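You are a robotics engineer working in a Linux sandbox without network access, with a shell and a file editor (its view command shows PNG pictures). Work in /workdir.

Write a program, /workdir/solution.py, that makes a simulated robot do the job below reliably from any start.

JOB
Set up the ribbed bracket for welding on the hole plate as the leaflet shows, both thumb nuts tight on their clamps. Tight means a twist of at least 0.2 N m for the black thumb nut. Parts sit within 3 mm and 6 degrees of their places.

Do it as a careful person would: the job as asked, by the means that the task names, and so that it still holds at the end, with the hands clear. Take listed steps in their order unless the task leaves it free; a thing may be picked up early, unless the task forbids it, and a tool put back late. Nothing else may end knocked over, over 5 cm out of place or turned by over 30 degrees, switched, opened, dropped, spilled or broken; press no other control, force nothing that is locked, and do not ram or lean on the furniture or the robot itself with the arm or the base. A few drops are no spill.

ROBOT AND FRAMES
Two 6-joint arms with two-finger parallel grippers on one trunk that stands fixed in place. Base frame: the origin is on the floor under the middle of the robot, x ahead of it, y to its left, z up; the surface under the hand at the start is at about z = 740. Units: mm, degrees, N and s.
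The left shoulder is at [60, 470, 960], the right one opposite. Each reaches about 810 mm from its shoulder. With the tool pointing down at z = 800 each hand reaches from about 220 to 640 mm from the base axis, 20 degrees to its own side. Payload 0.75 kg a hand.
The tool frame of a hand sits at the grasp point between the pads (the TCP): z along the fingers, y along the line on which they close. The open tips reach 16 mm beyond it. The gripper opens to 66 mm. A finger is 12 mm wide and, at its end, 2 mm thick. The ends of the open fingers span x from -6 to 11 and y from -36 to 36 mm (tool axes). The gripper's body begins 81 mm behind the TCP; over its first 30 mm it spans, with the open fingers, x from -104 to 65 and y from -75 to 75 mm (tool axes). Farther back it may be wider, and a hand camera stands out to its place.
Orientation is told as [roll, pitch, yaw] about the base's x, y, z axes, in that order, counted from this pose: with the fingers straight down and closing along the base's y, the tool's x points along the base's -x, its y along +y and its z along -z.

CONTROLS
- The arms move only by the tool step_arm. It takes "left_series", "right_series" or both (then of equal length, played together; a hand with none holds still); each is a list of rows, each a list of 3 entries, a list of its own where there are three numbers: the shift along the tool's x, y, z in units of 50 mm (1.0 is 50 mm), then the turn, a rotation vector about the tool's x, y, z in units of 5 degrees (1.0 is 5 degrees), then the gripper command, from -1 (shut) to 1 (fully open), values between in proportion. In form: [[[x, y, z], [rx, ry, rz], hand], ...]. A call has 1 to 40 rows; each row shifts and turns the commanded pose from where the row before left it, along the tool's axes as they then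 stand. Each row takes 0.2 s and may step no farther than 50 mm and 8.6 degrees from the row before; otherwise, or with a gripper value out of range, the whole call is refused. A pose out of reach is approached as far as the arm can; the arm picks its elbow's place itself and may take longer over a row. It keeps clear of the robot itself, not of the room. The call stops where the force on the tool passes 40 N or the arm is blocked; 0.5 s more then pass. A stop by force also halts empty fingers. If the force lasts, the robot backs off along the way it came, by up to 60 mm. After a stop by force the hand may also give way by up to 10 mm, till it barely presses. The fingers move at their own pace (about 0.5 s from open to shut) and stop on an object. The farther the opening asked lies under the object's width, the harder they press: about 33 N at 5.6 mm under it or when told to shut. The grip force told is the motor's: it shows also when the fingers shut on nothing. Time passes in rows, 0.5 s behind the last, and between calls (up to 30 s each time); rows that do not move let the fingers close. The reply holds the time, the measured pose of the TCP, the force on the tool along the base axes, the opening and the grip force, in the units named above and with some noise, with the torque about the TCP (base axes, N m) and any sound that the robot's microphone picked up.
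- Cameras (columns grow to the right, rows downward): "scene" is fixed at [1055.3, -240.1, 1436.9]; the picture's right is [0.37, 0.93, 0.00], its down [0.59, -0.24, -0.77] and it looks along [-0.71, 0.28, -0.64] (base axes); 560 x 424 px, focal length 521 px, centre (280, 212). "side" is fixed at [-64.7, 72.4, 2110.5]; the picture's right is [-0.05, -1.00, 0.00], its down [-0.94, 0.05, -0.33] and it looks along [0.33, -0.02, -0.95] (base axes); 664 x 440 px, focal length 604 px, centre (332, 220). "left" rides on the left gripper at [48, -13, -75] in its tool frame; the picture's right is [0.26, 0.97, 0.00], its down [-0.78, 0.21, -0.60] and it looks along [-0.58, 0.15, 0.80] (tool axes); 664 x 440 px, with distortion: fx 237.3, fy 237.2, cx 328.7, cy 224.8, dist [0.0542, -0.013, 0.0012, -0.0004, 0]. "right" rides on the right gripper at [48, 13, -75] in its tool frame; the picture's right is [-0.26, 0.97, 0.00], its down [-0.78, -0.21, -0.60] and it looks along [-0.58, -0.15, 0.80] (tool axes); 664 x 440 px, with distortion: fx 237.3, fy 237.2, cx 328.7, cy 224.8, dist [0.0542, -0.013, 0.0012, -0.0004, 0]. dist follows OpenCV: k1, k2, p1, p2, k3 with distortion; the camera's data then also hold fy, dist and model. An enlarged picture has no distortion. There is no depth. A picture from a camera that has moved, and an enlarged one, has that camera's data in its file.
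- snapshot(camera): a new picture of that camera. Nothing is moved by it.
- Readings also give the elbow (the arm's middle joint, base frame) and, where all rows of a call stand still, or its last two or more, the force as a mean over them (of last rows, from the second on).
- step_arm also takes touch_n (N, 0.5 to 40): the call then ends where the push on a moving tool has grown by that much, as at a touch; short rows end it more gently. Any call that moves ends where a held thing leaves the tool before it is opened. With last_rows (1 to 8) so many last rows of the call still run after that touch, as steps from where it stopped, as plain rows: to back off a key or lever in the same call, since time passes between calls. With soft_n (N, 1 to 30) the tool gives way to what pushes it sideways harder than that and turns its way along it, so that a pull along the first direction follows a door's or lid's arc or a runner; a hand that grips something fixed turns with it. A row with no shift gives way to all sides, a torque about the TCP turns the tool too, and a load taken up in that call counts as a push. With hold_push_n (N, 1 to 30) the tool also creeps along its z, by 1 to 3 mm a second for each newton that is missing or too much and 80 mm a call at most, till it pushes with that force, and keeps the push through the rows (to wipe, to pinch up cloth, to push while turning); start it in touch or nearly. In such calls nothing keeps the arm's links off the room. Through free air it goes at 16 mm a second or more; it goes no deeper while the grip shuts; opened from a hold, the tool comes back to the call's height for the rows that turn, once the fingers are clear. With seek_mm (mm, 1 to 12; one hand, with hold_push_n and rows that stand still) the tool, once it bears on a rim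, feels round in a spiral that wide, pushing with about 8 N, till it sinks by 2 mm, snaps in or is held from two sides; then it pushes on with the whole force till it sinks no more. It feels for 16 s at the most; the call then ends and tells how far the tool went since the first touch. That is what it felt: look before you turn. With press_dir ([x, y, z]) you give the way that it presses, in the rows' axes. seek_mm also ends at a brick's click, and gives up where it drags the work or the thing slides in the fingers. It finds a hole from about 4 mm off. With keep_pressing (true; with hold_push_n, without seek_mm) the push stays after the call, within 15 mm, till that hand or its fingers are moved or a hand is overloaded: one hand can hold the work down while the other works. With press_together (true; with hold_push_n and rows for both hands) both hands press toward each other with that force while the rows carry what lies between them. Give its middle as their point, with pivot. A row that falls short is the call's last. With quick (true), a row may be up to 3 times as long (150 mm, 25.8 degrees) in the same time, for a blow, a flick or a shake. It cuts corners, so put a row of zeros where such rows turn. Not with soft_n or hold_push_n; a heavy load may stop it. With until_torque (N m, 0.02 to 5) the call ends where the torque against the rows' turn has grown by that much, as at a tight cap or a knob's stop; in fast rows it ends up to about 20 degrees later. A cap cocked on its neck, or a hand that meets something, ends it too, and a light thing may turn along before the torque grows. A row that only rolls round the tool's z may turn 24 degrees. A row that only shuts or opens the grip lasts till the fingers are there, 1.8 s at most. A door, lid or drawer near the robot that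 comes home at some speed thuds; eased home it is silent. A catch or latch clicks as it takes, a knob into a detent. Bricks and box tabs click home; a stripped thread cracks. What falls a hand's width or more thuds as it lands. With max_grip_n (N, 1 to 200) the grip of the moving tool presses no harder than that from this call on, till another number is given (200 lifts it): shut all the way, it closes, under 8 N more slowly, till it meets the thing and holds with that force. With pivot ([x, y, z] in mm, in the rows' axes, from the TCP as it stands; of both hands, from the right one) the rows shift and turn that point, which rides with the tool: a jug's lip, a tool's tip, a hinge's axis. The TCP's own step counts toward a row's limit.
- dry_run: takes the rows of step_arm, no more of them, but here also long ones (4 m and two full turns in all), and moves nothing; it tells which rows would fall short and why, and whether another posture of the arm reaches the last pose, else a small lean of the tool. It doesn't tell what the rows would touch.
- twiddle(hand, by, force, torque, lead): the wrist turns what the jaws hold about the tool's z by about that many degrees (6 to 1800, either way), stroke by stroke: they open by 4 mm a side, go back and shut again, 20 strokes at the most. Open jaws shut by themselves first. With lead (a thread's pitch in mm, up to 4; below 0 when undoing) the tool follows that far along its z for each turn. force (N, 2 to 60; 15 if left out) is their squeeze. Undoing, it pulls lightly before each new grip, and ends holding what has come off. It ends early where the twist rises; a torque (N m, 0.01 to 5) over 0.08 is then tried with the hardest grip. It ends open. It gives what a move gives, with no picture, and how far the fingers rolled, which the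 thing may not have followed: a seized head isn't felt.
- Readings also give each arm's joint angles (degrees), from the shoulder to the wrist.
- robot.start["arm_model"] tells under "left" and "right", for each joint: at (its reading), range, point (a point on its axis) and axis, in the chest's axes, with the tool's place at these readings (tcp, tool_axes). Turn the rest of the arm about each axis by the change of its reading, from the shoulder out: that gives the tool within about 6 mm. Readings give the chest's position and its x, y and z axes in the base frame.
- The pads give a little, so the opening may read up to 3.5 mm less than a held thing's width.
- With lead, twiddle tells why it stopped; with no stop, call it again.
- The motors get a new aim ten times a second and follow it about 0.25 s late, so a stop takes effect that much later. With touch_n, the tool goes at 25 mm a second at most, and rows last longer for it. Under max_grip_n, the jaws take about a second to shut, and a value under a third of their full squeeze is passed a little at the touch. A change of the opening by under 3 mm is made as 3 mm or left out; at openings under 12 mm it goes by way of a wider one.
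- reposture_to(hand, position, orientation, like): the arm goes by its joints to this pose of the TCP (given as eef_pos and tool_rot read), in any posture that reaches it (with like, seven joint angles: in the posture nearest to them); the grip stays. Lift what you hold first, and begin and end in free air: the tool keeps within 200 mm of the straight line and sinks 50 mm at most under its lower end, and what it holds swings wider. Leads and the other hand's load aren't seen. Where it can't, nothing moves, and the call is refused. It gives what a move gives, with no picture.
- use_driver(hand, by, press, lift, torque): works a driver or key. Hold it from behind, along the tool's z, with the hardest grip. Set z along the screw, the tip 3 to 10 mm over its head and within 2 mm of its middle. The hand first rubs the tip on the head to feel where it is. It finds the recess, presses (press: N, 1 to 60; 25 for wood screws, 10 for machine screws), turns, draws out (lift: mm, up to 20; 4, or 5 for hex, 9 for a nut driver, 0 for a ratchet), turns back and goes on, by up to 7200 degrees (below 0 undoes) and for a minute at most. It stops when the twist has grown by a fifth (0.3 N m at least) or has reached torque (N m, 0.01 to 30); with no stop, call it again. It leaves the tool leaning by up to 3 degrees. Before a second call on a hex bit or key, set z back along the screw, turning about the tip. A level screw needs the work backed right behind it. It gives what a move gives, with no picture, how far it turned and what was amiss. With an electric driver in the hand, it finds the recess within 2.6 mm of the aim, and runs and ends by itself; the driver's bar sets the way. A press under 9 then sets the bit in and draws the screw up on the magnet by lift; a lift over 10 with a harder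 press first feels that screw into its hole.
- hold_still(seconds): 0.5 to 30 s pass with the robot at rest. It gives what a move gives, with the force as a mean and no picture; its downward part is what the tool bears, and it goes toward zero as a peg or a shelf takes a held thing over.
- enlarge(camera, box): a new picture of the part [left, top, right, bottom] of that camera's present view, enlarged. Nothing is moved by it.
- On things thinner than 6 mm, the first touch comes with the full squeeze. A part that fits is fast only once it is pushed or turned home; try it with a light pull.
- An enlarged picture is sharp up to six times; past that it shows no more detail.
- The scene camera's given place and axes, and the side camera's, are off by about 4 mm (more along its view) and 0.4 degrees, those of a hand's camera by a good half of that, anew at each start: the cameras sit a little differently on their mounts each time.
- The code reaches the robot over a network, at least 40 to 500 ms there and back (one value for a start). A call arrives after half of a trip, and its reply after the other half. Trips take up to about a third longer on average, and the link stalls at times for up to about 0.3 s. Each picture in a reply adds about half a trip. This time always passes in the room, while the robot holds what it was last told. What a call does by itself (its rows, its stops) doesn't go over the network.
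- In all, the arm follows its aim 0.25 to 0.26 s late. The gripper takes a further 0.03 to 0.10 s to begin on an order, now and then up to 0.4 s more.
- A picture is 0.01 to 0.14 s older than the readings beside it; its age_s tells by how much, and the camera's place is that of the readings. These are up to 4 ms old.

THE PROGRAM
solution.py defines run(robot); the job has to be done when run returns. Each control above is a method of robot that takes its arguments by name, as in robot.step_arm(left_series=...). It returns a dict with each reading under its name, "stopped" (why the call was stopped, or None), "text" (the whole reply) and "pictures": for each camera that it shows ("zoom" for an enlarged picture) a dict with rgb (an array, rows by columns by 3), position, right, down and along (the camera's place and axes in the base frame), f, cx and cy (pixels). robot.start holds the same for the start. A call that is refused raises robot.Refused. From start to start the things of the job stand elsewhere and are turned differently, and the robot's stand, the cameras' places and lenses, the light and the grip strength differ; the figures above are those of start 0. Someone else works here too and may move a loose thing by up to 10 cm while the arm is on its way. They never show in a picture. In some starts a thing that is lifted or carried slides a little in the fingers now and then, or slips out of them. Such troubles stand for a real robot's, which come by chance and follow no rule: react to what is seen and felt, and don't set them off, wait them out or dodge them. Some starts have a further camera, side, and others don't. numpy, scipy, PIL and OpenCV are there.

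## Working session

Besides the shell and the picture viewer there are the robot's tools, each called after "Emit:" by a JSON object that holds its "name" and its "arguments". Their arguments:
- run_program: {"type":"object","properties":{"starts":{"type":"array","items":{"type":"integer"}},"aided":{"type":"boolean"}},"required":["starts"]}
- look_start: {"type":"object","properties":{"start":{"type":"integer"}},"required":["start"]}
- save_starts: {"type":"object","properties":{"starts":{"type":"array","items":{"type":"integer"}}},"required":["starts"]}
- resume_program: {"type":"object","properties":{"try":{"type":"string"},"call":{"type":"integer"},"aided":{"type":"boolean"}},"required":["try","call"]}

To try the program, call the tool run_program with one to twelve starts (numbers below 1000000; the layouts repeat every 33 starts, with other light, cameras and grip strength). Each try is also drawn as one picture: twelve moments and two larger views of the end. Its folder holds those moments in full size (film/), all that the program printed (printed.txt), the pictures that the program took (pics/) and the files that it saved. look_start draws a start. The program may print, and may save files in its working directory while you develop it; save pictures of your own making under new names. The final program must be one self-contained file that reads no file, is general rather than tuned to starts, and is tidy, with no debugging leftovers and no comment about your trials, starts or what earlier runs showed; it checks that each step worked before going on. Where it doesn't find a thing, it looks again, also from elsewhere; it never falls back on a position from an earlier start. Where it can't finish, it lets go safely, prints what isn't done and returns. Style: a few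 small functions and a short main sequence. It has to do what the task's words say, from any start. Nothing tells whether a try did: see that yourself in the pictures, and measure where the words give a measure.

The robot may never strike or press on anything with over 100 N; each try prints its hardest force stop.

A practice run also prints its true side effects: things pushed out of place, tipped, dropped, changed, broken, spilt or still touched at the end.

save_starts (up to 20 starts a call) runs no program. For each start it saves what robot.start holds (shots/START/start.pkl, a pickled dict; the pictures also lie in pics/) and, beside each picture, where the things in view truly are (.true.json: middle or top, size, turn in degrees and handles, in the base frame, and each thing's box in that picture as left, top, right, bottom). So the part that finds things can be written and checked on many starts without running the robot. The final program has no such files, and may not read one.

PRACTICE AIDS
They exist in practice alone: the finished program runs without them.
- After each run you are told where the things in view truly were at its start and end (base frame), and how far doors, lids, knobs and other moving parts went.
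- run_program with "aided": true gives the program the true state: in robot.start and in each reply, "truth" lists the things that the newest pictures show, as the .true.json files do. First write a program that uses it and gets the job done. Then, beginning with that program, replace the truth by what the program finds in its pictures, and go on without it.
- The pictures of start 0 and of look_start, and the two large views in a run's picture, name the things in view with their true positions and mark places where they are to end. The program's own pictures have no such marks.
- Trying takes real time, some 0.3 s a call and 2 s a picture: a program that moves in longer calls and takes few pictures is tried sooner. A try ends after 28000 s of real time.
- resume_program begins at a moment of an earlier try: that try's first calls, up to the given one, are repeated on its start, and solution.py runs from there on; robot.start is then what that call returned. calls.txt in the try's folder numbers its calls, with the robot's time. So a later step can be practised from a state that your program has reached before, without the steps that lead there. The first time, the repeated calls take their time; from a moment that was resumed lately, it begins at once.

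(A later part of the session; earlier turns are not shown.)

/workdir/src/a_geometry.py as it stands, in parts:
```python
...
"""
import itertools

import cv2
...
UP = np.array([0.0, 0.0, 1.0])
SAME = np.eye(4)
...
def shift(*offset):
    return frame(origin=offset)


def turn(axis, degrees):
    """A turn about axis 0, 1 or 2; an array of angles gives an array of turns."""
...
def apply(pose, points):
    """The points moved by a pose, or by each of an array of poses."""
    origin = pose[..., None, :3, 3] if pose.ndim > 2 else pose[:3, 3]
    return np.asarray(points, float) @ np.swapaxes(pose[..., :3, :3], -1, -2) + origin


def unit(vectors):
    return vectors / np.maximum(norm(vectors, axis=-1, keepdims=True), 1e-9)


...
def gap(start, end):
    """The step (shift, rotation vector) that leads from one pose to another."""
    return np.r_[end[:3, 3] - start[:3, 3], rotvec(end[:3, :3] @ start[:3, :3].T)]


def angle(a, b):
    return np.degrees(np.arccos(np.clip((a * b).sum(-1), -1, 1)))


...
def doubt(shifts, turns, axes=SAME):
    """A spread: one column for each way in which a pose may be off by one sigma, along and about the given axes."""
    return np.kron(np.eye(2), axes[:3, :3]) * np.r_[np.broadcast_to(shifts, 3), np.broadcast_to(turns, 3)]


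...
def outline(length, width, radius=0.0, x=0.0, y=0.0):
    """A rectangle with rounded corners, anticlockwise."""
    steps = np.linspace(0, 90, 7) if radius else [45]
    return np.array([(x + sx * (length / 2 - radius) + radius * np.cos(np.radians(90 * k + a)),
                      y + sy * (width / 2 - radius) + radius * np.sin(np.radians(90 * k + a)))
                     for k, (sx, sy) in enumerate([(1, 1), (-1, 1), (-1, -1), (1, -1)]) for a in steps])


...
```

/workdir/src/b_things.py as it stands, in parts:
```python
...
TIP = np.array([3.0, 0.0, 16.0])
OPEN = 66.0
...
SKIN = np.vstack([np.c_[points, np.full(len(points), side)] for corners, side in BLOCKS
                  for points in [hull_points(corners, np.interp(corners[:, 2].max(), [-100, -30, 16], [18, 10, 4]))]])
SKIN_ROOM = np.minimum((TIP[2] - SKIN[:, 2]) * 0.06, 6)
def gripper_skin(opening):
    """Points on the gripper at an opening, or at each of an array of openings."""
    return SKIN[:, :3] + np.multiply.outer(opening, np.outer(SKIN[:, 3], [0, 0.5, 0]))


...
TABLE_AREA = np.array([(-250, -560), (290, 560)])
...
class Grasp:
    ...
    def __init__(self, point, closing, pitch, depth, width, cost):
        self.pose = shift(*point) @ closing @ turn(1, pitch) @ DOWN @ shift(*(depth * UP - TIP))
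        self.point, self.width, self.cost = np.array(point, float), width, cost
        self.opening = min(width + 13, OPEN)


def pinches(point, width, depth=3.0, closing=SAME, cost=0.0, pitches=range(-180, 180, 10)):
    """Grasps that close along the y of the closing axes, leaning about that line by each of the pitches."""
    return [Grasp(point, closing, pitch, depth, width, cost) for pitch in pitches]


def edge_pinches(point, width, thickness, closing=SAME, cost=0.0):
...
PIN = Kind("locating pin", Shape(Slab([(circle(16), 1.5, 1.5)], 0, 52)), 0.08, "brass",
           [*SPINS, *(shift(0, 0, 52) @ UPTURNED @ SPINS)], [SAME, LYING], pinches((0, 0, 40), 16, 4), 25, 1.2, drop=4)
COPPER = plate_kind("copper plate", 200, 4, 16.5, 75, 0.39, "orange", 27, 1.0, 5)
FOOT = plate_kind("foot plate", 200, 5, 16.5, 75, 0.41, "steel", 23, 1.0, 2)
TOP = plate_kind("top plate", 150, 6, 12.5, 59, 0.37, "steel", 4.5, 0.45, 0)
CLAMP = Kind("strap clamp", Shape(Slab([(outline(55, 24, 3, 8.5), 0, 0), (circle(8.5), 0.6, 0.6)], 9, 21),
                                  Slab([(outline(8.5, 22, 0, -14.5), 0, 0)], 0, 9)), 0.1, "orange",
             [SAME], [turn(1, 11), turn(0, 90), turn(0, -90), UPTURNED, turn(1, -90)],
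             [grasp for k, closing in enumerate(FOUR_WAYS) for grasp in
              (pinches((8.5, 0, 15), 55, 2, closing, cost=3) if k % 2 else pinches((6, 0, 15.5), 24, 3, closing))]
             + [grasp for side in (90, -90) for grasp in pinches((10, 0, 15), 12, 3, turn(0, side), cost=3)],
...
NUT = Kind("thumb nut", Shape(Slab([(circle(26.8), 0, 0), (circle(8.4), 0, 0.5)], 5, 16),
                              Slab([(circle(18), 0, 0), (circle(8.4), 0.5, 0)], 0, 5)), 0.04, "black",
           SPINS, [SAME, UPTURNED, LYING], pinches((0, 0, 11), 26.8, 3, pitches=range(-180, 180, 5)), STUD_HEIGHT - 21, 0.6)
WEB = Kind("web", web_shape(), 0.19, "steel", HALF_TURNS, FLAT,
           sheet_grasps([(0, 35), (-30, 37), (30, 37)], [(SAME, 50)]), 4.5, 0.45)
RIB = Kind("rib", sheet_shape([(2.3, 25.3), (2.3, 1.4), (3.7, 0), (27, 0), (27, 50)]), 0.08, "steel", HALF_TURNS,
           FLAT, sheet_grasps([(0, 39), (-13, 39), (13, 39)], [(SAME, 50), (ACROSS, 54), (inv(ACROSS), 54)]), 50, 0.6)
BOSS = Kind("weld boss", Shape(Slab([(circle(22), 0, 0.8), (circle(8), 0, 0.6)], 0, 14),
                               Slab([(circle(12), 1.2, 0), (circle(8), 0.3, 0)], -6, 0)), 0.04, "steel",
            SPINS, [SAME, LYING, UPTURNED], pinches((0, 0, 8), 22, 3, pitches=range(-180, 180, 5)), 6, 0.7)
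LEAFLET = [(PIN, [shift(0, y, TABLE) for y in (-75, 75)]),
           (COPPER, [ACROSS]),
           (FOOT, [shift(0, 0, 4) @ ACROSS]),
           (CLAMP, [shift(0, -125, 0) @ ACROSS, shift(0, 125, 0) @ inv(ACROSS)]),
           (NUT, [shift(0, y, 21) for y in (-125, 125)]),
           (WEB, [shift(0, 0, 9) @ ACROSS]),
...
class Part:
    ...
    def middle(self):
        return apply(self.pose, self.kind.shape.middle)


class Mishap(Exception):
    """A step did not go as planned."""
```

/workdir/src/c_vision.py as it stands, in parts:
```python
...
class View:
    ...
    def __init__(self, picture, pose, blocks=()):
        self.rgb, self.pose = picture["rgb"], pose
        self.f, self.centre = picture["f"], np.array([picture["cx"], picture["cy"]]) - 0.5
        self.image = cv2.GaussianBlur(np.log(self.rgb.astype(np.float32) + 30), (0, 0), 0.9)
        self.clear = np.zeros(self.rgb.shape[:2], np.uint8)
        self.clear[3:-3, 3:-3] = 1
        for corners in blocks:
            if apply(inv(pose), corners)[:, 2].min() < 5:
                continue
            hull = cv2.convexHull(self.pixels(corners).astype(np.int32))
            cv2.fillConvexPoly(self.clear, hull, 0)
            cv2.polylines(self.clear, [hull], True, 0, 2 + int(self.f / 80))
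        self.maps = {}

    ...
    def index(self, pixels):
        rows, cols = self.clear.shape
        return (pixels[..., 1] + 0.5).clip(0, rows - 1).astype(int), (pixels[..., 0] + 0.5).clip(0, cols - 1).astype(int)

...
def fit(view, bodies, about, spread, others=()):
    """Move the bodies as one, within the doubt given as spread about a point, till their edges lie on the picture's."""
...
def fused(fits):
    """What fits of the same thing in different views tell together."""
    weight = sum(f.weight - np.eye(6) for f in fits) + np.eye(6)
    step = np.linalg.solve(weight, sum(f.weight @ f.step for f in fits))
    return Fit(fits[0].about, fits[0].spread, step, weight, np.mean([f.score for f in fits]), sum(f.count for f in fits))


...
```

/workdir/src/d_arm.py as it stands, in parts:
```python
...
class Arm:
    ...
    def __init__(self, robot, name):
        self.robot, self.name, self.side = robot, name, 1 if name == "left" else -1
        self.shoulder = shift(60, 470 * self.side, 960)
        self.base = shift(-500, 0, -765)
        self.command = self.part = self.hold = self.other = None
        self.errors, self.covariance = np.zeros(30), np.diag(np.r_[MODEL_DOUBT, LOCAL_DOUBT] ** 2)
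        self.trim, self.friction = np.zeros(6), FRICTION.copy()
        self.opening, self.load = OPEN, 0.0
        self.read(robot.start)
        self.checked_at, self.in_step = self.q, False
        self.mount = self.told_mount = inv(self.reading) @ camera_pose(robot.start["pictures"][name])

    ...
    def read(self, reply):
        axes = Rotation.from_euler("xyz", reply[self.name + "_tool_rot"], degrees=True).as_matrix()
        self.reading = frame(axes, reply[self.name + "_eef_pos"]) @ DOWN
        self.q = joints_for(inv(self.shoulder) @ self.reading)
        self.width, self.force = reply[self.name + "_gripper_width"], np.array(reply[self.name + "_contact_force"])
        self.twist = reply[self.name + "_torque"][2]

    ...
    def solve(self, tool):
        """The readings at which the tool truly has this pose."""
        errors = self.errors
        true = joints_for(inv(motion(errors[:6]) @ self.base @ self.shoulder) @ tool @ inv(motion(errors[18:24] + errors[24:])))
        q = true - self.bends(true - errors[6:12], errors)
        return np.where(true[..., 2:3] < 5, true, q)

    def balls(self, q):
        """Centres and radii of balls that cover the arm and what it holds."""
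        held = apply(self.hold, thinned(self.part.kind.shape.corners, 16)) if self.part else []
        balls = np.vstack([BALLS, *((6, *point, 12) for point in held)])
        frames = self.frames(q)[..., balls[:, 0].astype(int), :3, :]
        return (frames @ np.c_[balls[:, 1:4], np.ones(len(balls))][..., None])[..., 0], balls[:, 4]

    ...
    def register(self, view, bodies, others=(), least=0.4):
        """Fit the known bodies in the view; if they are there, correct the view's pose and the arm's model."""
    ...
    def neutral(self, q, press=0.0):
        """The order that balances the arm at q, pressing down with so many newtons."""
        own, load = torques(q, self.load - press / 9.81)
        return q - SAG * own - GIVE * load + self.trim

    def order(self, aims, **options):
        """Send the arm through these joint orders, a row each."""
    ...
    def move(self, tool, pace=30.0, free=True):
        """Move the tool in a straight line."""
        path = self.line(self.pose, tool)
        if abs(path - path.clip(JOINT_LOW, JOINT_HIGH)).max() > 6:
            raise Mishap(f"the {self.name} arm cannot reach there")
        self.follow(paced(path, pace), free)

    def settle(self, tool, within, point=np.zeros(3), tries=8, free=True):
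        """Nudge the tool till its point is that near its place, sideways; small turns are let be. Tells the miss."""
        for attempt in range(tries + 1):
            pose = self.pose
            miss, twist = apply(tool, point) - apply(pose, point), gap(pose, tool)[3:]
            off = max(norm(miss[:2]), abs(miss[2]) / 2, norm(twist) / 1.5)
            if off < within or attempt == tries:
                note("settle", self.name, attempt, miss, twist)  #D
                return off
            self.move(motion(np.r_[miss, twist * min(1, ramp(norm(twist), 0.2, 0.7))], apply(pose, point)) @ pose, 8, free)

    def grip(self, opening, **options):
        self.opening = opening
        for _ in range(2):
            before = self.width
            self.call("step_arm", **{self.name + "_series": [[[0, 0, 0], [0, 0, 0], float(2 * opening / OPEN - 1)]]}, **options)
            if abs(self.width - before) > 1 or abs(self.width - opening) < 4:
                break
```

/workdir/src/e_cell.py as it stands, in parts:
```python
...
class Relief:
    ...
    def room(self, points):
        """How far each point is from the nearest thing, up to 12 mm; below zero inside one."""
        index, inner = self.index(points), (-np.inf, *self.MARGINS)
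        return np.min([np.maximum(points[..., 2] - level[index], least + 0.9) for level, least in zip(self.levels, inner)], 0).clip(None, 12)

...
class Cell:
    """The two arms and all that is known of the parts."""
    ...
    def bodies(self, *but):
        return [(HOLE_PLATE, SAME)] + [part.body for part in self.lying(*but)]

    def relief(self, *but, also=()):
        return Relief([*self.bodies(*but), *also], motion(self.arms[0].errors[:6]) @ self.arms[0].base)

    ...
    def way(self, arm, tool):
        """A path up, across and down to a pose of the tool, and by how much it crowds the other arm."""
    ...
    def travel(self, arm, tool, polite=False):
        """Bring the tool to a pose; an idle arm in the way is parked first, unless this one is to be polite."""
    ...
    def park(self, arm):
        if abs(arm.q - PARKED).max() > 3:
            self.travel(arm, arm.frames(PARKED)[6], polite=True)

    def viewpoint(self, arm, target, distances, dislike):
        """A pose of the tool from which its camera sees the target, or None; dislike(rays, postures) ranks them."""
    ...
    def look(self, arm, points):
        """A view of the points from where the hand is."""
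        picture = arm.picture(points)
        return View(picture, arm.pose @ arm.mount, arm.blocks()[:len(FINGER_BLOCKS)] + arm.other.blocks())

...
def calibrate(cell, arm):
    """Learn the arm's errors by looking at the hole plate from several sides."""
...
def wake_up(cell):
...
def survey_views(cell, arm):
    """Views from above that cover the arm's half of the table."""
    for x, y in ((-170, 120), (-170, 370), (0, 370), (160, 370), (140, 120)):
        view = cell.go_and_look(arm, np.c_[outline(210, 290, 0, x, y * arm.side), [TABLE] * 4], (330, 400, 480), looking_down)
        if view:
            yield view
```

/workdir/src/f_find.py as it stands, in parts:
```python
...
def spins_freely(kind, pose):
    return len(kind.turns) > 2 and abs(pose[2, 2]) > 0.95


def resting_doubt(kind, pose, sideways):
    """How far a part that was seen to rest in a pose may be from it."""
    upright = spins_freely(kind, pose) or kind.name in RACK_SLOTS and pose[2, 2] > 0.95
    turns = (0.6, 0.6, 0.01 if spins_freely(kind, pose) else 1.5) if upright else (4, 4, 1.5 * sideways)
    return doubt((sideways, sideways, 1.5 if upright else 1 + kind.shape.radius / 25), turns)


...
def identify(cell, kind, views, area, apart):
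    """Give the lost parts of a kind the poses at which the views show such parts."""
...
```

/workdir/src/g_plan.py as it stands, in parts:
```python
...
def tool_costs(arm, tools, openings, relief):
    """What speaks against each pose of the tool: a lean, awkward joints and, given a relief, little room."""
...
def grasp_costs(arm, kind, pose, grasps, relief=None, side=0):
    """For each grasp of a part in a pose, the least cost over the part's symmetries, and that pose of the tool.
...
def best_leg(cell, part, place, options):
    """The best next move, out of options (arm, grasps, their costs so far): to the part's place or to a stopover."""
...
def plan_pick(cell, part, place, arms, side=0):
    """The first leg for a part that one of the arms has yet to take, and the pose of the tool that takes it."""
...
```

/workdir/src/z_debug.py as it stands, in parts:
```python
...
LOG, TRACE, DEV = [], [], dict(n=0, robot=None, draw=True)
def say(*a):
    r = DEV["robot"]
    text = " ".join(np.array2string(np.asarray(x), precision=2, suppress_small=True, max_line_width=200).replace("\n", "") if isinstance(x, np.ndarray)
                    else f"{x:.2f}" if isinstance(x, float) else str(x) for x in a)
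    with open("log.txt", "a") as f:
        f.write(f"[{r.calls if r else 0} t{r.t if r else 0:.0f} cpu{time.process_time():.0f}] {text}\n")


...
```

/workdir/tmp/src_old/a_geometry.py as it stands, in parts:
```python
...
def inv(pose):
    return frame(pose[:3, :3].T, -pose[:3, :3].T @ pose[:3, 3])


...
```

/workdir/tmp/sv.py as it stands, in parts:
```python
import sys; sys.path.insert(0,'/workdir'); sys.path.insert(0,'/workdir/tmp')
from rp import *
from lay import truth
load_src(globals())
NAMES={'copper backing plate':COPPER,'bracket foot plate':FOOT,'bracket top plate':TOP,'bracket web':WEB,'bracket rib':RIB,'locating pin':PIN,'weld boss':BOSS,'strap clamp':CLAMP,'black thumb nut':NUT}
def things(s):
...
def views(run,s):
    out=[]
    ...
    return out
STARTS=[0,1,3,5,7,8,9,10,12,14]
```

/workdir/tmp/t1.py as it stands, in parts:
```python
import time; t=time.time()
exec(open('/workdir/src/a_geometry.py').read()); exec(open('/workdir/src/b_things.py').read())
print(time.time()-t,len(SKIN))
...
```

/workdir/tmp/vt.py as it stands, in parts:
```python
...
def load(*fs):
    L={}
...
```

```bash
cd /workdir; cat > src/h_job.py <<'EOF'


# ---------------------------------------------------------------- picking up

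def surroundings(kind, poses, margin):
    """Points around a part in each of the poses, for a picture to take in."""
    corners = np.vstack([apply(pose, kind.shape.corners) for pose in poses])
    return np.vstack([corners + (x, y, 0) for x, y in outline(2 * margin, 2 * margin)])


def look_closely(cell, arm, part):
    """How a lying part has to be moved to where the hand's camera sees it; a part that is not there is lost."""
    kind = part.kind
    view = cell.look(arm, surroundings(kind, [part.pose], 22))
    for sideways in (3, 9):
        spread = resting_doubt(kind, part.pose, sideways)
        spread[2, 2] += 2
        found = fit(view, [part.body], part.middle, spread, cell.bodies(part))
        note("close", kind.name, found, view, [part.body], cell.bodies(part))  #D
        if found.score > 0.45 and found.count > 40:
            part.pose = found.motion @ part.pose
            return found.motion
    if part is not arm.other.part:
        cell.phantoms.setdefault(kind, []).append(part.body)
        part.pose = None
    raise Mishap(f"the {kind.name} is not where it was seen")


def take_hold(cell, arm, part, grasp, tool):
    """Bring the open hand over a part, look, go down and close on it."""
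    arm.opening = OPEN
    cell.travel(arm, shift(0, 0, HOVER) @ tool, polite=part is arm.other.part)
    for _ in range(3):
        before, tool = tool, look_closely(cell, arm, part) @ tool
        if norm(gap(before, tool)) < 7:
            break
        arm.move(shift(0, 0, HOVER) @ tool)
    if not np.isfinite(tool_costs(arm, tool[None], grasp.opening, None)[0]):
        raise Mishap(f"the {part.kind.name} has to be taken in another way")
    arm.opening = grasp.opening
    clearance = apply(part.pose, part.kind.shape.corners)[:, 2].max() - apply(tool, TIP)[2] + 6
    arm.settle(shift(0, 0, clearance) @ tool, 0.8, TIP[None])
    if arm.settle(tool, 0.8, TIP[None], tries=3, free=False) > 2.5:
        raise Mishap(f"the fingers do not get down to the {part.kind.name}")
    arm.grip(0)
    note("gripped", arm.name, arm.width, grasp.width, gap(tool, arm.pose))  #D
    if not -5 < arm.width - grasp.width < 2:
        arm.grip(grasp.opening)
        raise Mishap(f"the fingers missed the {part.kind.name}")
    arm.part, arm.grasp, arm.hold = part, grasp, inv(arm.pose) @ part.pose
    arm.hold[1, 3] -= apply(arm.hold, inv(inv(part.pose) @ tool @ inv(grasp.pose))[:3, :3].T @ grasp.point + (inv(part.pose) @ tool @ inv(grasp.pose))[:3, 3])[1]


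def let_go(arm):
    """Leave the held part where it is."""
    part, arm.load = arm.part, 0.0
    arm.relax()
    part.pose = arm.pose @ arm.hold
    arm.part = None
    arm.grip(arm.grasp.opening)


def pick_up(cell, arm, part, grasp, tool):
    take_hold(cell, arm, part, grasp, tool)
    if part is arm.other.part:
        arm.load = part.kind.mass
        arm.relax()
        let_go(arm.other)
        arm.other.move(shift(0, 0, HOVER) @ arm.other.pose, free=False)
        cell.park(arm.other)
    else:
        start, arm.load = arm.pose, part.kind.mass
        arm.move(shift(0, 0, 35) @ start, 10, free=False)
    watch(cell, arm)


# ---------------------------------------------------------------- putting down and fitting

def nearest_twin(kind, place, pose):
    """Of the poses that count as the place, the one nearest to the given pose."""
    twin = min(place @ kind.turns, key=lambda twin: norm(gap(twin, pose)[3:]))
    return twin @ turn(2, gap(SAME, inv(twin) @ pose)[5]) if spins_freely(kind, twin) else twin


def misfit(kind, pose, place):
    """How far a part's corners are from where they are in the place: sideways, and in height."""
    offsets = abs(apply(pose, kind.shape.corners) - apply(nearest_twin(kind, place, pose), kind.shape.corners))
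    return norm(offsets[:, :2], axis=1).max(), offsets[:, 2].max()


def watch(cell, arm, place=None, helper=None):
    """Measure how the part sits in the hand; near its place, the cameras are first set right on the fixture."""
    part, views = arm.part, []
    kind, fixture = part.kind, cell.fixture(part)
    for eye in filter(None, (arm, helper)):
        pose = arm.pose @ arm.hold
        view = cell.look(eye, surroundings(kind, [pose], 12) if place is None else surroundings(kind, [pose, place], 50 - kind.shape.radius / 3))
        if place is None or eye.register(view, fixture, [(kind.shape, pose)]) or eye is arm:
            views.append(view)
    body = kind.shape, arm.pose @ arm.hold
    for spread in doubt((2, 0.6, 2), (1.5, 4, 1.5), arm.pose), doubt((7, 1, 7), (3, 15, 3), arm.pose):
        fits = [fit(view, [body], arm.pose[:3, 3], spread, fixture) for view in views]
        for f, view in zip(fits, views):  #D
            note("held", kind.name, f, view, [body], fixture)  #D
        fits = [f for f in fits if f.score > 0.42]
        if fits:
            arm.hold = inv(arm.pose) @ fused(fits).motion @ body[1]
            return True
    return False


def call_helper(cell, arm, place):
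    """Bring the idle hand to where its camera sees the held part and its place from the side; None if it cannot."""
    kind, helper = arm.part.kind, arm.other
    target, own = apply(arm.pose @ arm.hold, kind.shape.middle), (arm.pose @ arm.mount)[:3, 2]
    centres = arm.balls(arm.q)[0][11:18] - target

    def dislike(rays, q):
        hidden = (angle(-rays[:, None], unit(centres[1:])) < 28).any(1)
        return abs(angle(rays, -UP) - 58) / 8 + abs(angle(rays, own) - 80) / 20 + 5 * hidden
    tool = cell.viewpoint(helper, (target + place[:3, 3]) / 2, (300, 360, 420), dislike)
    if tool is not None:
        cell.travel(helper, tool, polite=True)
        return helper


def hold_at(arm, place, height, within, **options):
    """Bring the held part to a height over its place; tells by how much that fails."""
    kind = arm.part.kind
    tool = shift(0, 0, height) @ nearest_twin(kind, place, arm.pose @ arm.hold) @ inv(arm.hold)
    return arm.settle(tool, within, apply(arm.hold, kind.shape.corners), **options)


def line_up(cell, arm, place, height, helper):
    """Hold the part right over its place, as the cameras see it."""
    kind = arm.part.kind
    for _ in range(4):
        hold_at(arm, place, height, 0.5 * kind.play)
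        seen = watch(cell, arm, place, helper)
        sideways, upward = misfit(kind, arm.pose @ arm.hold, shift(0, 0, height) @ place)
        note("lined", kind.name, height, sideways, upward)  #D
        if seen and sideways < kind.play and upward < 1.5:
            return
    if not seen:
        raise Mishap(f"the {kind.name} is not to be seen in the hand")


def release_height(cell, arm, place):
    """How far over its place the part has to be let go for the fingertips to stay clear."""
    part = arm.part
    tool = nearest_twin(part.kind, place, arm.pose @ arm.hold) @ inv(arm.hold)
    tips = apply(tool, gripper_skin(arm.grasp.width)[SKIN[:, 2] > 0])
    return float(np.clip((cell.relief(part).height(tips) + 0.5 - tips[:, 2]).max(), 0, part.kind.drop))


def insert(cell, arm, place, helper):
    """Lower the part into its place; tells whether it went in."""
    kind, end = arm.part.kind, release_height(cell, arm, place)
    first = max(kind.entry - 4, end)
    for height in np.linspace(first, end, int(np.ceil((first - end) / 12)) + 1):
        hold_at(arm, place, height - 1, 0.0, tries=1, free=False)
        over = (arm.pose @ arm.hold)[2, 3] - nearest_twin(kind, place, arm.pose @ arm.hold)[2, 3]
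        note("insert", kind.name, height, over, arm.force, misfit(kind, arm.pose @ arm.hold, shift(0, 0, over) @ place))  #D
        if over > height + 2.5:
            return False
    arm.order([arm.neutral(arm.q, press=4)] * 3)
    note("pressed", (arm.pose @ arm.hold)[2, 3] - place[2, 3], arm.force)  #D
    arm.relax()
    watch(cell, arm, place, helper)
    sideways, upward = misfit(kind, arm.pose @ arm.hold, shift(0, 0, end / 2) @ place)
    note("inserted", kind.name, sideways, upward, end)  #D
    return upward < 2 + end / 2 and sideways < 3


def confirm(cell, arm, part, place):
    """Look at a part that has been let go, and note that it sits in its place."""
    kind, others = part.kind, cell.fixture(part)
    body = kind.shape, nearest_twin(kind, place, part.pose)
    view = cell.look(arm, surroundings(kind, [place], 50 - kind.shape.radius / 3))
    arm.register(view, others, [body])
    found = fit(view, [body], apply(place, kind.shape.middle), doubt((1, 1, 2), (1.5, 1.5, 0.01 if spins_freely(kind, place) else 2)), others)
    note("confirm", kind.name, found, view, [body], others)  #D
    part.pose = found.motion @ body[1]
    note("confirmed", kind.name, misfit(kind, part.pose, place))  #D
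    if found.score < 0.4 or max(misfit(kind, part.pose, place)) > 2.5:
        raise Mishap(f"the {kind.name} does not sit in its place")
    part.place = place


def fit_in(cell, arm, place, tool):
    part, kind = arm.part, arm.part.kind
    cell.travel(arm, shift(0, 0, kind.entry + 12) @ tool)
    helper = call_helper(cell, arm, place)
    watch(cell, arm, place, helper)
    for _ in range(4):
        line_up(cell, arm, place, kind.entry + 3, helper)
        if kind is NUT:
            screw_on(cell, arm, place)
            break
        if insert(cell, arm, place, helper):
            let_go(arm)
            break
        hold_at(arm, place, kind.entry + 6, 0.0, tries=1, free=False)
    else:
        raise Mishap(f"the {kind.name} does not go in")
    arm.move(shift(0, 0, HOVER) @ arm.pose, 15, free=False)
    arm.grip(OPEN)
    confirm(cell, arm, part, place)


def set_down(cell, arm, tool):
    cell.travel(arm, shift(0, 0, 25) @ tool)
    arm.move(shift(0, 0, -2) @ tool, 5, free=False)
    arm.order([arm.neutral(arm.q, press=3)] * 3)
    let_go(arm)
    arm.move(shift(0, 0, HOVER) @ arm.pose, 15, free=False)


def screw_on(cell, arm, place):
    hold_at(arm, place, NUT.entry - 3, 0.0, tries=1, free=False)
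    note("nut", (arm.pose @ arm.hold)[2, 3] - place[2, 3], arm.force)  #D
    checkpoint(cell, "nut")  #D
    for _ in range(3):
        reply = cell.robot.twiddle(hand=arm.name, by=1800, force=15, torque=0.3, lead=1.25)
        say(reply["text"])  #D
        arm.read(reply)
        if reply["stopped"]:
            break
    arm.part.pose, arm.part, arm.load, arm.in_step, arm.command, arm.opening = place, None, 0.0, False, arm.reading, 40


# ---------------------------------------------------------------- the job

SEARCH_ORDER = (WEB, RIB, FOOT, TOP, COPPER, CLAMP, PIN, NUT, BOSS)


def survey(cell):
    views = []
    for arm in cell.arms:
        views += survey_views(cell, arm)
        cell.park(arm)
    for apart in (True, False):
        for kind in SEARCH_ORDER:
            identify(cell, kind, views, TABLE_AREA, apart)
    note("found", [(p.kind.name, None if p.pose is None else p.middle.round().tolist()) for p in cell.parts])  #D


def advance(cell, part, place):
    """Take the part one leg further on its way to its place."""
    holder = next((arm for arm in cell.arms if arm.part is part), None)
    if not holder:
        leg, tool = plan_pick(cell, part, place, cell.arms)
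        note("plan", part.kind.name, leg.cost, leg.arm and (leg.arm.name, leg.then, leg.grasp.point, leg.grasp.width, angle(tool[:3, 2], -UP), angle(leg.end[:3, 2], -UP)))  #D
        if not np.isfinite(leg.cost):
            raise Mishap(f"no hand can take the {part.kind.name}")
        return pick_up(cell, leg.arm, part, leg.grasp, tool)
    leg = best_leg(cell, part, place, [(holder, [holder.grasp.slipped(inv(holder.hold))], np.zeros(1))])
    note("leg", part.kind.name, leg.cost, leg.then, gap(holder.grasp.pose, nearest_twin(part.kind, holder.grasp.pose @ inv(holder.grasp.pose), holder.grasp.pose @ holder.hold) @ inv(holder.hold)))  #D
    if not np.isfinite(leg.cost):
        raise Mishap(f"the {part.kind.name} cannot be brought to its place")
    if leg.then == "fit":
        fit_in(cell, holder, place, leg.end)
    elif leg.then == "set down":
        set_down(cell, holder, leg.end)
    else:
        cell.travel(holder, leg.end)
        part.pose = holder.pose @ holder.hold
        leg, tool = plan_pick(cell, part, place, [holder.other], side=1)
        pick_up(cell, holder.other, part, leg.grasp, tool)


def install(cell, kind, place):
    """Get a part of the kind into the place, whatever happens on the way."""
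    part = min((part for part in cell.parts if part.kind is kind and part.place is None),
               key=lambda part: np.inf if part.pose is None else part.middle[1])
    while part.place is None:
        advance(cell, part, place)


def run(robot):
    cell = Cell(robot) if not resuming(robot) else restore(robot)  #D
    if not resuming(robot):  #D
        wake_up(cell)
        for arm in cell.arms:
            calibrate(cell, arm)
            cell.park(arm)
        survey(cell)
    for kind, places in LEAFLET:
        for place in places:
            if any(part.kind is kind and part.place is not None and np.allclose(part.place, place) for part in cell.parts):  #D
                continue  #D
            checkpoint(cell, kind.name)  #D
            install(cell, kind, place)
    for arm in cell.arms:
        cell.park(arm)
EOF
python3 - <<'EOF'
p='/workdir/src/d_arm.py'; s=open(p).read()
a=s.index("    def settle("); b=s.index("    def grip(")
s=s[:a]+'''    def settle(self, tool, within, points, tries=6, free=True):
        """Nudge the tool till the points on it are that near their places, sideways; tells the miss."""
        for attempt in range(tries + 1):
            misses = abs(apply(tool, points) - apply(self.pose, points))
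            miss = max(norm(misses[:, :2], axis=1).max(), misses[:, 2].max() / 2)
            note("settle", self.name, attempt, miss, gap(self.pose, tool))  #D
            if miss < within or attempt == tries:
                return miss
            self.move(tool, 8, free)

    def relax(self):
        """Stay, with no more push on the joints than bears the arm and its load."""
        self.order([self.neutral(self.q)])

'''+s[b:]
s=s.replace("self.command = self.part = self.hold = self.other = None","self.command = self.part = self.grasp = self.hold = self.other = None")
open(p,'w').write(s)
p='/workdir/src/b_things.py'; s=open(p).read()
s=s.replace('''        self.opening = min(width + 13, OPEN)
''','''        self.opening = min(width + 13, OPEN)

    def slipped(self, pose):
        """The same grasp with the tool in another pose on the part."""
        grasp = copy.copy(self)
        grasp.pose = pose
        return grasp
''')
open(p,'w').write(s)
p='/workdir/src/a_geometry.py'; s=open(p).read()
s=s.replace("import itertools\n","import copy\nimport itertools\n")
open(p,'w').write(s)
p='/workdir/src/h_job.py'; s=open(p).read()
a=s.index("    arm.hold[1, 3] -="); b=s.index("\n",a)
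s=s[:a]+"    arm.hold[1, 3] -= gap(SAME, inv(arm.pose) @ tool)[1]"+s[b:]
s=s.replace(", leg.then, gap(holder.grasp.pose, nearest_twin(part.kind, holder.grasp.pose @ inv(holder.grasp.pose), holder.grasp.pose @ holder.hold) @ inv(holder.hold)))",", leg.then)")
open(p,'w').write(s)
p='/workdir/src/c_vision.py'; s=open(p).read()
print(s.count("self.maps"))
p='/workdir/src/z_debug.py'; s=open(p).read()
s+='''

ARM_STATE = "base command hold errors covariance trim friction opening load checked_at in_step mount told_mount".split()


def checkpoint(cell, label):
    r = DEV["robot"]
    kinds = {k.name: k for k, _ in LEAFLET}
    state = dict(t=r.t, pos=cell.arms[0].reading[:3, 3] + cell.arms[1].reading[:3, 3], lenses=cell.robot.start["pictures"],
                 arms=[dict({k: getattr(a, k) for k in ARM_STATE}, part=a.part and cell.parts.index(a.part),
                            grasp=a.grasp and dict(a.grasp.__dict__)) for a in cell.arms],
                 parts=[(p.pose, p.place, p.failures) for p in cell.parts], label=label)
    state["lenses"] = {k: dict(p, rgb=np.zeros(p["rgb"].shape[:2] + (0,))) for k, p in state["lenses"].items()}
    pickle.dump(state, open(f"state_{r.t:.1f}.pkl", "wb"))
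    say("CHECKPOINT", label, "call", r.calls)


def resuming(robot):
    return robot.start["t"] > 1


def restore(robot):
    import glob
    where = np.add(robot.start["left_eef_pos"], robot.start["right_eef_pos"])
    files = [f for f in glob.glob("/workdir/runs/*/state_*.pkl") if abs(float(f.split("state_")[1][:-4]) - robot.start["t"]) < 3]
    states = [pickle.load(open(f, "rb")) for f in sorted(files, key=lambda f: -os.path.getmtime(f))]
    state = min(states, key=lambda s: round(norm(s["pos"] - where), 1))
    say("RESUMED", state["label"], state["t"], robot.start["t"], norm(state["pos"] - where))
    robot.start = dict(robot.start, pictures=state["lenses"])
    cell = Cell(robot)
    for p, (p.pose, p.place, p.failures) in zip(cell.parts, state["parts"]):
        pass
    for arm, s in zip(cell.arms, state["arms"]):
        arm.__dict__.update(s)
        arm.part = None if s["part"] is None else cell.parts[s["part"]]
        if s["grasp"]:
            arm.grasp = copy.copy(PIN.grasps[0])
            arm.grasp.__dict__.update(s["grasp"])
    DEV["state"] = state
    return cell
'''
open(p,'w').write(s)
EOF
cat > tmp/p1.py <<'EOF'
exec(open('/workdir/tmp/sv.py').read())
import time
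def note(*a): pass
def truecell(s):
    O,T=things(s)
    class R: start=pickle.load(open(f'/workdir/shots/{s}/start.pkl','rb'))
    cell=Cell(R)
    for a in cell.arms: a.base=shift(*-O)
    free=list(cell.parts)
    for k,c,yaw,tilt in T:
        p=[p for p in free if p.kind is k][0]; free.remove(p)
        R_=turn(2,yaw)@turn(1,tilt)
        mid=(k.shape.corners.min(0)+k.shape.corners.max(0))/2
        p.pose=shift(*c)@R_@shift(*-mid)
    return cell
if __name__=='__main__':
  for s in map(int,sys.argv[1:]):
    cell=truecell(s); out=[]
    for kind,places in LEAFLET:
        for place in places:
            part=min((p for p in cell.parts if p.kind is kind and p.place is None),key=lambda p:p.middle[1])
            t=time.process_time(); leg,tool=plan_pick(cell,part,place,cell.arms); t=time.process_time()-t
            out.append(f"{kind.name.split()[-1 if 'plate' not in kind.name else 0]} {leg.cost:.1f}"+(f" {leg.arm.name[0]} {angle(tool[:3,2],-UP):.0f}>{angle(leg.end[:3,2],-UP):.0f}"+('' if leg.then=='fit' else ' '+leg.then.upper()) if np.isfinite(leg.cost) else '')+(f' {t:.0f}s' if t>2 else ''))
            part.pose=part.place=place
    print(s,things(s)[0][:2],' | '.join(out))
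EOF
time python3 tmp/p1.py 0 1 2 3
```

```text
7
0 [440.  70.] pin 0.2 r 10>10 | pin 0.0 l 0>0 | copper 3.9 r 35>35 | foot 2.5 r 30>30 | clamp 0.1 r 1>10 | clamp 11.6 l 15>15 SET DOWN | nut 0.0 r 5>5 | nut 0.0 l 0>0 | web 0.0 l 0>0 | rib 0.8 l 15>15 | rib 0.8 l 15>15 | rib 0.8 l 15>15 | rib 0.8 l 15>15 | top 2.1 r 30>30 | boss inf | boss 0.0 l 0>0
1 [ 540. -130.] pin 0.0 r 0>0 | pin 1.7 r 30>30 | copper 1.8 r 10>10 | foot 1.2 r 10>10 | clamp 0.1 r 1>10 | clamp 10.5 l 1>1 SET DOWN | nut 0.0 r 0>0 | nut inf | web 9.3 l 20>20 HAND OVER | rib 10.0 l 30>30 HAND OVER | rib 10.0 l 30>30 HAND OVER | rib 10.0 l 30>30 HAND OVER | rib 10.1 l 30>30 HAND OVER | top inf | boss 11.7 l 40>50 SET DOWN | boss 4.2 l 45>45
2 [540. -30.] pin 6.5 l 10>10 SET DOWN | pin 0.9 l 20>20 | copper 3.8 r 35>35 | foot 3.2 r 35>35 | clamp 0.1 r 1>10 | clamp 6.5 r 1>1 SET DOWN | nut 0.1 r 5>5 | nut inf | web 4.8 l 45>45 | rib 10.0 l 30>30 HAND OVER | rib 10.1 l 30>30 HAND OVER | rib 5.9 l 45>45 | rib 3.4 l 30>30 | top inf | boss 1.4 r 25>25 | boss 1.3 l 25>25
3 [490.  20.] pin 1.8 l 30>30 | pin 0.1 l 0>0 | copper 3.4 r 30>30 | foot 3.5 r 25>25 | clamp 0.1 r 1>10 | clamp 0.1 l 1>10 | nut 1.4 r 25>25 | nut 1.1 l 25>25 | web 0.9 l 20>20 | rib 3.8 l 35>35 | rib 2.1 l 25>25 | rib 1.3 l 15>15 | rib 0.9 l 15>15 | top 4.4 r 37>30 | boss 0.4 r 15>15 | boss 0.8 l 20>20
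real	0m12.756s
user	0m22.668s
sys	0m1.189s
```

```bash
cd /workdir; cat > tmp/p2.py <<'EOF'
import sys; A=sys.argv; sys.argv=A[:1]
exec(open('/workdir/tmp/p1.py').read())
s=int(A[1]); n=int(A[2]); cell=truecell(s); i=0
for kind,places in LEAFLET:
    for place in places:
        part=min((p for p in cell.parts if p.kind is kind and p.place is None),key=lambda p:p.middle[1])
        if i==n:
            print(kind.name,part.middle,gap(SAME,part.pose))
            for arm in cell.arms:
                for nm,pose in (('pick',part.pose),('put',place)):
                    c0,_=grasp_costs(arm,kind,pose,kind.grasps); rel=cell.relief(part,also=[(kind.shape,pose)])
                    c1,t=grasp_costs(arm,kind,pose,kind.grasps,rel)
                    print(arm.name,nm,np.isfinite(c0).sum(),c0.min().round(1),np.isfinite(c1).sum(),c1.min().round(1))
                    if np.isfinite(c0).any():
                        k=c0.argmin(); _,t0=grasp_costs(arm,kind,pose,kind.grasps); sk=apply(t0[k],gripper_skin(kind.grasps[k].opening)); r=rel.room(sk)-SKIN_ROOM
                        print('   best free: lean',angle(t0[k][:3,2],-UP).round(),'q',arm.solve(t0[k]).round(),'room',r.min().round(1),'at',sk[r.argmin()],SKIN[r.argmin()])
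            sys.exit()
        part.pose=part.place=place; i+=1
EOF
python3 tmp/p2.py 0 5; python3 tmp/p2.py 0 14; python3 tmp/p2.py 1 7; python3 tmp/p2.py 2 5;  python3 tmp/p2.py 2 7
```

```text
strap clamp [-207.51  220.04  -14.41] [-209.5   228.04  -26.69    7.29    9.34  -75.75]
left pick 37 0.1 6 1.1
   best free: lean 11.0 q [-51. -61. 123.   8.  38.  19.] room -10.0 at [-270.29  157.71   65.29] [-26. -76. -72.   0.]
left put 43 0.0 17 0.0
   best free: lean 0.0 q [-37. -43.  76.  -0.  55.  53.] room 4.3 at [-19.4  113.55  21.8 ] [-2.45 -0.9   6.7  -1.  ]
right pick 0 inf 0 inf
right put 0 inf 0 inf
weld boss [118.   -20.   -13.42] [118. -20. -19.   0.   0. 126.]
left pick 18 0.5 0 inf
   best free: lean 25.0 q [-40. -21.  42.   1.  42.  -2.] room -20.7 at [27.92 24.63 50.29] [ 66. -22. -84.   0.]
left put 24 0.2 24 0.2
   best free: lean 15.0 q [-49. -34.  49.  -3.  59.  12.] room 3.8 at [-19.78 -65.74  68.81] [ 8. -3. 16. -1.]
right pick 8 3.7 0 inf
   best free: lean 45.0 q [ 45. -14.  36.  12.  22. -15.] room -36.0 at [ 22.51 -39.12  34.25] [ 24.    62.18 -72.     0.  ]
right put 22 0.3 22 0.3
   best free: lean 20.0 q [ 54. -33.  47. -10.  56.  29.] room 3.5 at [  7.07 -78.59  68.47] [ 8. -3. 16. -1.]
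thumb nut [ 98.    92.   -16.24] [  98.   92.  -25.   -0.   -0. -174.]
left pick 0 inf 0 inf
left put 4 1.3 4 1.3
   best free: lean 35.0 q [-51. -21.  37.  27.  46. -50.] room 4.3 at [ -4.56 104.69  40.29] [-2.45 -0.9   6.7  -1.  ]
right pick 7 4.1 0 inf
   best free: lean 45.0 q [ 37. -13.  36.  -2.  21.   2.] room -11.1 at [ 69.71 103.46 -10.03] [11.61  6.   -1.22  1.  ]
right put 4 1.1 4 1.1
   best free: lean 35.0 q [ 38. -22.  40.  29.  46. -53.] room 4.5 at [-20.42 127.98  34.22] [3.7 0.6 9.8 1. ]
strap clamp [-223.78  -52.09  -14.41] [-222.92  -60.29  -26.69   -9.21    8.29   95.67]
left pick 24 0.1 16 0.3
   best free: lean 11.0 q [-64. -22.  41.  -4.  59. 112.] room 2.6 at [-225.48  -14.14  -22.42] [ 5.27 -3.   16.   -1.  ]
left put 24 0.3 7 0.4
   best free: lean 20.0 q [-44. -26.  46.  17.  55. 129.] room -13.7 at [-4.01 80.5  11.41] [-2.  3. 16.  1.]
right pick 39 0.0 30 0.0
   best free: lean 1.0 q [ 57. -40.  78.  -1.  52. -38.] room 4.3 at [-204.71  -47.91   -6.34] [ 1.55 -0.9   6.7  -1.  ]
right put 0 inf 0 inf
thumb nut [105.   102.   -16.24] [105. 102. -25.   0.   0. -60.]
left pick 10 2.6 0 inf
   best free: lean 40.0 q [-35. -15.  36.   7.  27. -10.] room -7.2 at [ -1.79 138.25  19.81] [ 66. -22. -84.   0.]
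left put 10 0.3 10 0.3
   best free: lean 20.0 q [-42. -28.  46.  16.  57. -50.] room 4.5 at [ -1.75 104.5   34.77] [ 3.7 -0.6  9.8 -1. ]
right pick 0 inf 0 inf
right put 0 inf 0 inf
```

```bash
cd /workdir; export OMP_NUM_THREADS=1 OPENBLAS_NUM_THREADS=1; (python3 tmp/p1.py 4 5 6 7 8 9 10 11 > tmp/o1.txt &  python3 tmp/p1.py 12 13 14 15 16 17 18 19 > tmp/o2.txt; wait); cat tmp/o1.txt tmp/o2.txt; python3 - <<'EOF'
import pickle
d=pickle.load(open('/workdir/shots/0/start.pkl','rb'))
m=d['arm_model']['left']
print([ (j['range']) for j in (m['joints'] if isinstance(m,dict) and 'joints' in m else m)] if True else 0)
EOF
```

```text
4 [540. -80.] pin 0.2 r 10>10 | pin 1.6 l 30>30 | copper 2.2 r 20>20 | foot 2.0 r 20>20 | clamp 6.1 l 5>1 SET DOWN | clamp 3.7 l 19>30 | nut 0.0 r 0>0 | nut 2.0 l 30>30 | web 9.3 l 20>20 HAND OVER | rib 10.0 l 30>30 HAND OVER | rib 10.0 l 30>30 HAND OVER | rib 10.1 l 30>30 HAND OVER | rib 8.6 l 50>50 | top 1.2 r 25>25 | boss 0.2 r 10>10 | boss 1.6 r 25>25
5 [440.  70.] pin 2.9 l 20>20 | pin 0.0 l 0>0 | copper 3.1 r 30>30 | foot 2.5 r 30>30 | clamp 0.4 r 9>20 | clamp 0.1 l 2>0 | nut 0.8 r 15>15 | nut 1.0 l 25>25 | web 0.0 l 0>0 | rib 0.8 l 15>15 | rib 0.8 l 15>15 | rib 0.8 l 15>15 | rib 0.8 l 15>15 | top 2.1 r 30>30 | boss 2.0 l 20>20 | boss 0.0 l 0>0
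6 [440.  70.] pin 0.5 l 10>10 | pin 0.0 l 0>0 | copper 3.1 r 30>30 | foot 2.5 r 30>30 | clamp 0.4 r 9>20 | clamp 11.6 l 15>15 SET DOWN | nut 0.0 r 5>5 | nut 0.0 l 0>0 | web 0.0 l 0>0 | rib 0.8 l 15>15 | rib 0.8 l 15>15 | rib 0.8 l 15>15 | rib 0.8 l 15>15 | top 2.7 r 30>30 | boss 1.5 r 25>25 | boss 0.0 l 0>0
7 [440.  70.] pin 0.5 l 10>10 | pin 0.0 l 0>0 | copper 3.1 r 30>30 | foot 2.6 r 30>30 | clamp 0.1 r 1>10 | clamp 0.7 l 9>10 | nut 0.0 r 5>5 | nut 0.2 l 10>10 | web 0.0 l 0>0 | rib 0.8 l 15>15 | rib 0.8 l 15>15 | rib 0.8 l 15>15 | rib 0.8 l 15>15 | top 2.1 r 30>30 | boss 5.5 l 20>20 | boss 0.0 l 5>5
8 [540.  70.] pin 1.6 l 30>30 | pin 1.5 l 30>30 | copper 12.9 r 30>30 HAND OVER 3s | foot 12.4 r 30>30 HAND OVER 3s | clamp 1.2 r 19>30 | clamp 0.1 l 1>10 | nut 1.1 r 25>25 | nut 0.0 l 0>0 | web 1.2 l 25>25 | rib 2.8 l 30>30 | rib 1.8 l 25>25 | rib 1.9 l 25>25 | rib 1.8 l 15>15 | top 16.6 r 35>35 HAND OVER 3s | boss 1.7 l 30>30 | boss 0.2 l 10>10
9 [440.  70.] pin 0.7 l 20>20 | pin 0.7 l 20>20 | copper 3.5 r 30>30 | foot 2.5 r 30>30 | clamp 3.8 r 39>50 | clamp 0.2 l 1>0 | nut 0.0 r 5>5 | nut 0.0 l 0>0 | web 0.0 l 0>0 | rib 0.8 l 15>15 | rib 0.8 l 15>15 | rib 0.8 l 15>15 | rib 0.8 l 15>15 | top 2.1 r 30>30 | boss 1.6 l 15>15 | boss 0.4 l 5>5
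10 [490.  20.] pin 0.2 r 10>10 | pin 0.1 l 0>0 | copper 3.1 r 30>30 | foot 2.5 r 30>30 | clamp 1.7 r 19>30 | clamp 0.1 l 1>10 | nut 0.0 r 5>5 | nut 0.2 l 10>10 | web 0.9 l 20>20 | rib 3.8 l 35>35 | rib 2.1 l 25>25 | rib 1.3 l 15>15 | rib 0.9 l 15>15 | top 3.8 r 42>35 | boss 4.6 l 30>60 | boss 4.4 l 25>25
11 [540.  20.] pin 0.7 r 20>20 | pin 0.6 l 10>10 | copper 7.7 r 45>45 | foot 7.8 r 45>45 | clamp inf | clamp 0.2 l 10>10 | nut 1.7 r 30>30 | nut inf | web 2.7 l 30>30 | rib 7.4 l 50>50 | rib 4.2 l 35>35 | rib 2.4 l 25>25 | rib 1.9 l 25>25 | top 6.5 r 45>45 | boss 1.2 r 25>25 | boss 0.7 l 20>20
12 [490.  20.] pin 1.8 l 30>30 | pin 0.2 l 0>0 | copper 3.1 r 30>30 | foot 2.8 r 30>30 | clamp 0.1 r 1>10 | clamp 2.0 l 11>0 | nut 0.0 r 5>5 | nut 0.0 l 0>0 | web 0.9 l 20>20 | rib 3.8 l 35>35 | rib 2.1 l 25>25 | rib 1.3 l 15>15 | rib 0.9 l 15>15 | top 3.2 r 41>35 | boss 1.9 l 30>30 | boss 0.2 l 10>10
13 [490.  70.] pin 0.8 l 20>20 | pin 0.0 l 0>0 | copper 6.0 r 45>45 | foot 5.9 r 40>40 | clamp 1.0 r 1>10 | clamp 0.1 l 1>10 | nut 10.7 l 45>45 | nut 0.0 l 0>0 | web 0.2 l 10>10 | rib 1.5 l 20>20 | rib 1.1 l 15>15 | rib 0.9 l 15>15 | rib 0.8 l 15>15 | top 13.2 r 42>35 | boss 0.8 l 20>20 | boss 0.0 l 0>0
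14 [590.  70.] pin 3.4 l 40>40 | pin 0.7 l 20>20 | copper 17.3 r 30>30 HAND OVER 2s | foot 16.1 r 30>30 HAND OVER 2s | clamp inf | clamp 6.7 r 9>9 SET DOWN | nut 2.9 r 40>40 | nut inf | web 4.2 l 40>40 | rib 6.3 l 45>45 | rib 3.9 l 35>35 | rib 2.3 l 25>25 | rib 1.7 l 25>25 | top inf | boss 4.3 r 40>40 | boss 0.8 l 20>20
15 [490.  20.] pin 1.3 r 20>20 | pin 0.1 l 0>0 | copper 3.9 r 35>35 | foot 2.5 r 30>30 | clamp 0.1 r 1>10 | clamp 1.2 l 19>30 | nut 0.0 r 5>5 | nut inf | web 0.9 l 20>20 | rib 3.8 l 35>35 | rib 2.1 l 25>25 | rib 1.3 l 15>15 | rib 0.9 l 15>15 | top 2.1 r 30>30 | boss 0.4 r 15>15 | boss 0.9 l 20>20
16 [490.  20.] pin 1.8 l 30>30 | pin 0.1 l 0>0 | copper 3.1 r 30>30 | foot 2.5 r 30>30 | clamp 0.1 r 1>10 | clamp 3.0 l 21>10 | nut 0.0 r 5>5 | nut 8.1 r 35>35 SET DOWN | web 0.9 l 20>20 | rib 3.8 l 35>35 | rib 2.1 l 25>25 | rib 1.3 l 15>15 | rib 0.9 l 15>15 | top 4.2 r 42>35 | boss 3.3 l 30>30 | boss 0.2 l 10>10
17 [440.  20.] pin 0.4 r 10>10 | pin 0.0 l 0>0 | copper 2.2 r 15>15 | foot 1.3 r 20>20 | clamp 10.1 r 41>41 SET DOWN | clamp 0.2 l 1>0 | nut 0.4 r 15>15 | nut 0.0 l 0>0 | web 0.2 l 10>10 | rib 1.8 l 20>20 | rib 0.9 l 15>15 | rib 0.8 l 15>15 | rib 0.8 l 15>15 | top 0.8 r 20>20 | boss 1.0 l 20>20 | boss 0.0 l 0>0
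18 [440.  70.] pin 0.5 l 10>10 | pin 0.2 l 10>10 | copper 3.2 r 30>30 | foot 2.5 r 30>30 | clamp 0.1 r 1>10 | clamp 0.1 l 5>0 | nut 0.0 r 5>5 | nut 0.7 l 20>20 | web 0.0 l 0>0 | rib 0.8 l 15>15 | rib 0.8 l 15>15 | rib 0.8 l 15>15 | rib 0.8 l 15>15 | top 3.9 r 41>35 | boss 0.4 l 10>10 | boss 0.2 l 10>10
19 [490. -80.] pin 2.1 r 30>30 | pin 0.7 r 20>20 | copper 2.0 r 5>5 | foot 1.4 r 5>5 | clamp 0.1 r 1>10 | clamp 6.4 r 1>1 SET DOWN | nut 0.0 r 0>0 | nut 2.5 r 35>35 | web 3.9 l 40>40 | rib 10.0 l 30>30 HAND OVER | rib 10.0 l 30>30 HAND OVER | rib 9.5 l 40>40 | rib 4.6 l 35>35 | top 0.3 r 4>10 | boss 7.6 l 50>50 | boss 1.4 l 25>25Traceback (most recent call last):
  File "<stdin>", line 4, in <module>
TypeError: string indices must be integers, not 'str'
```

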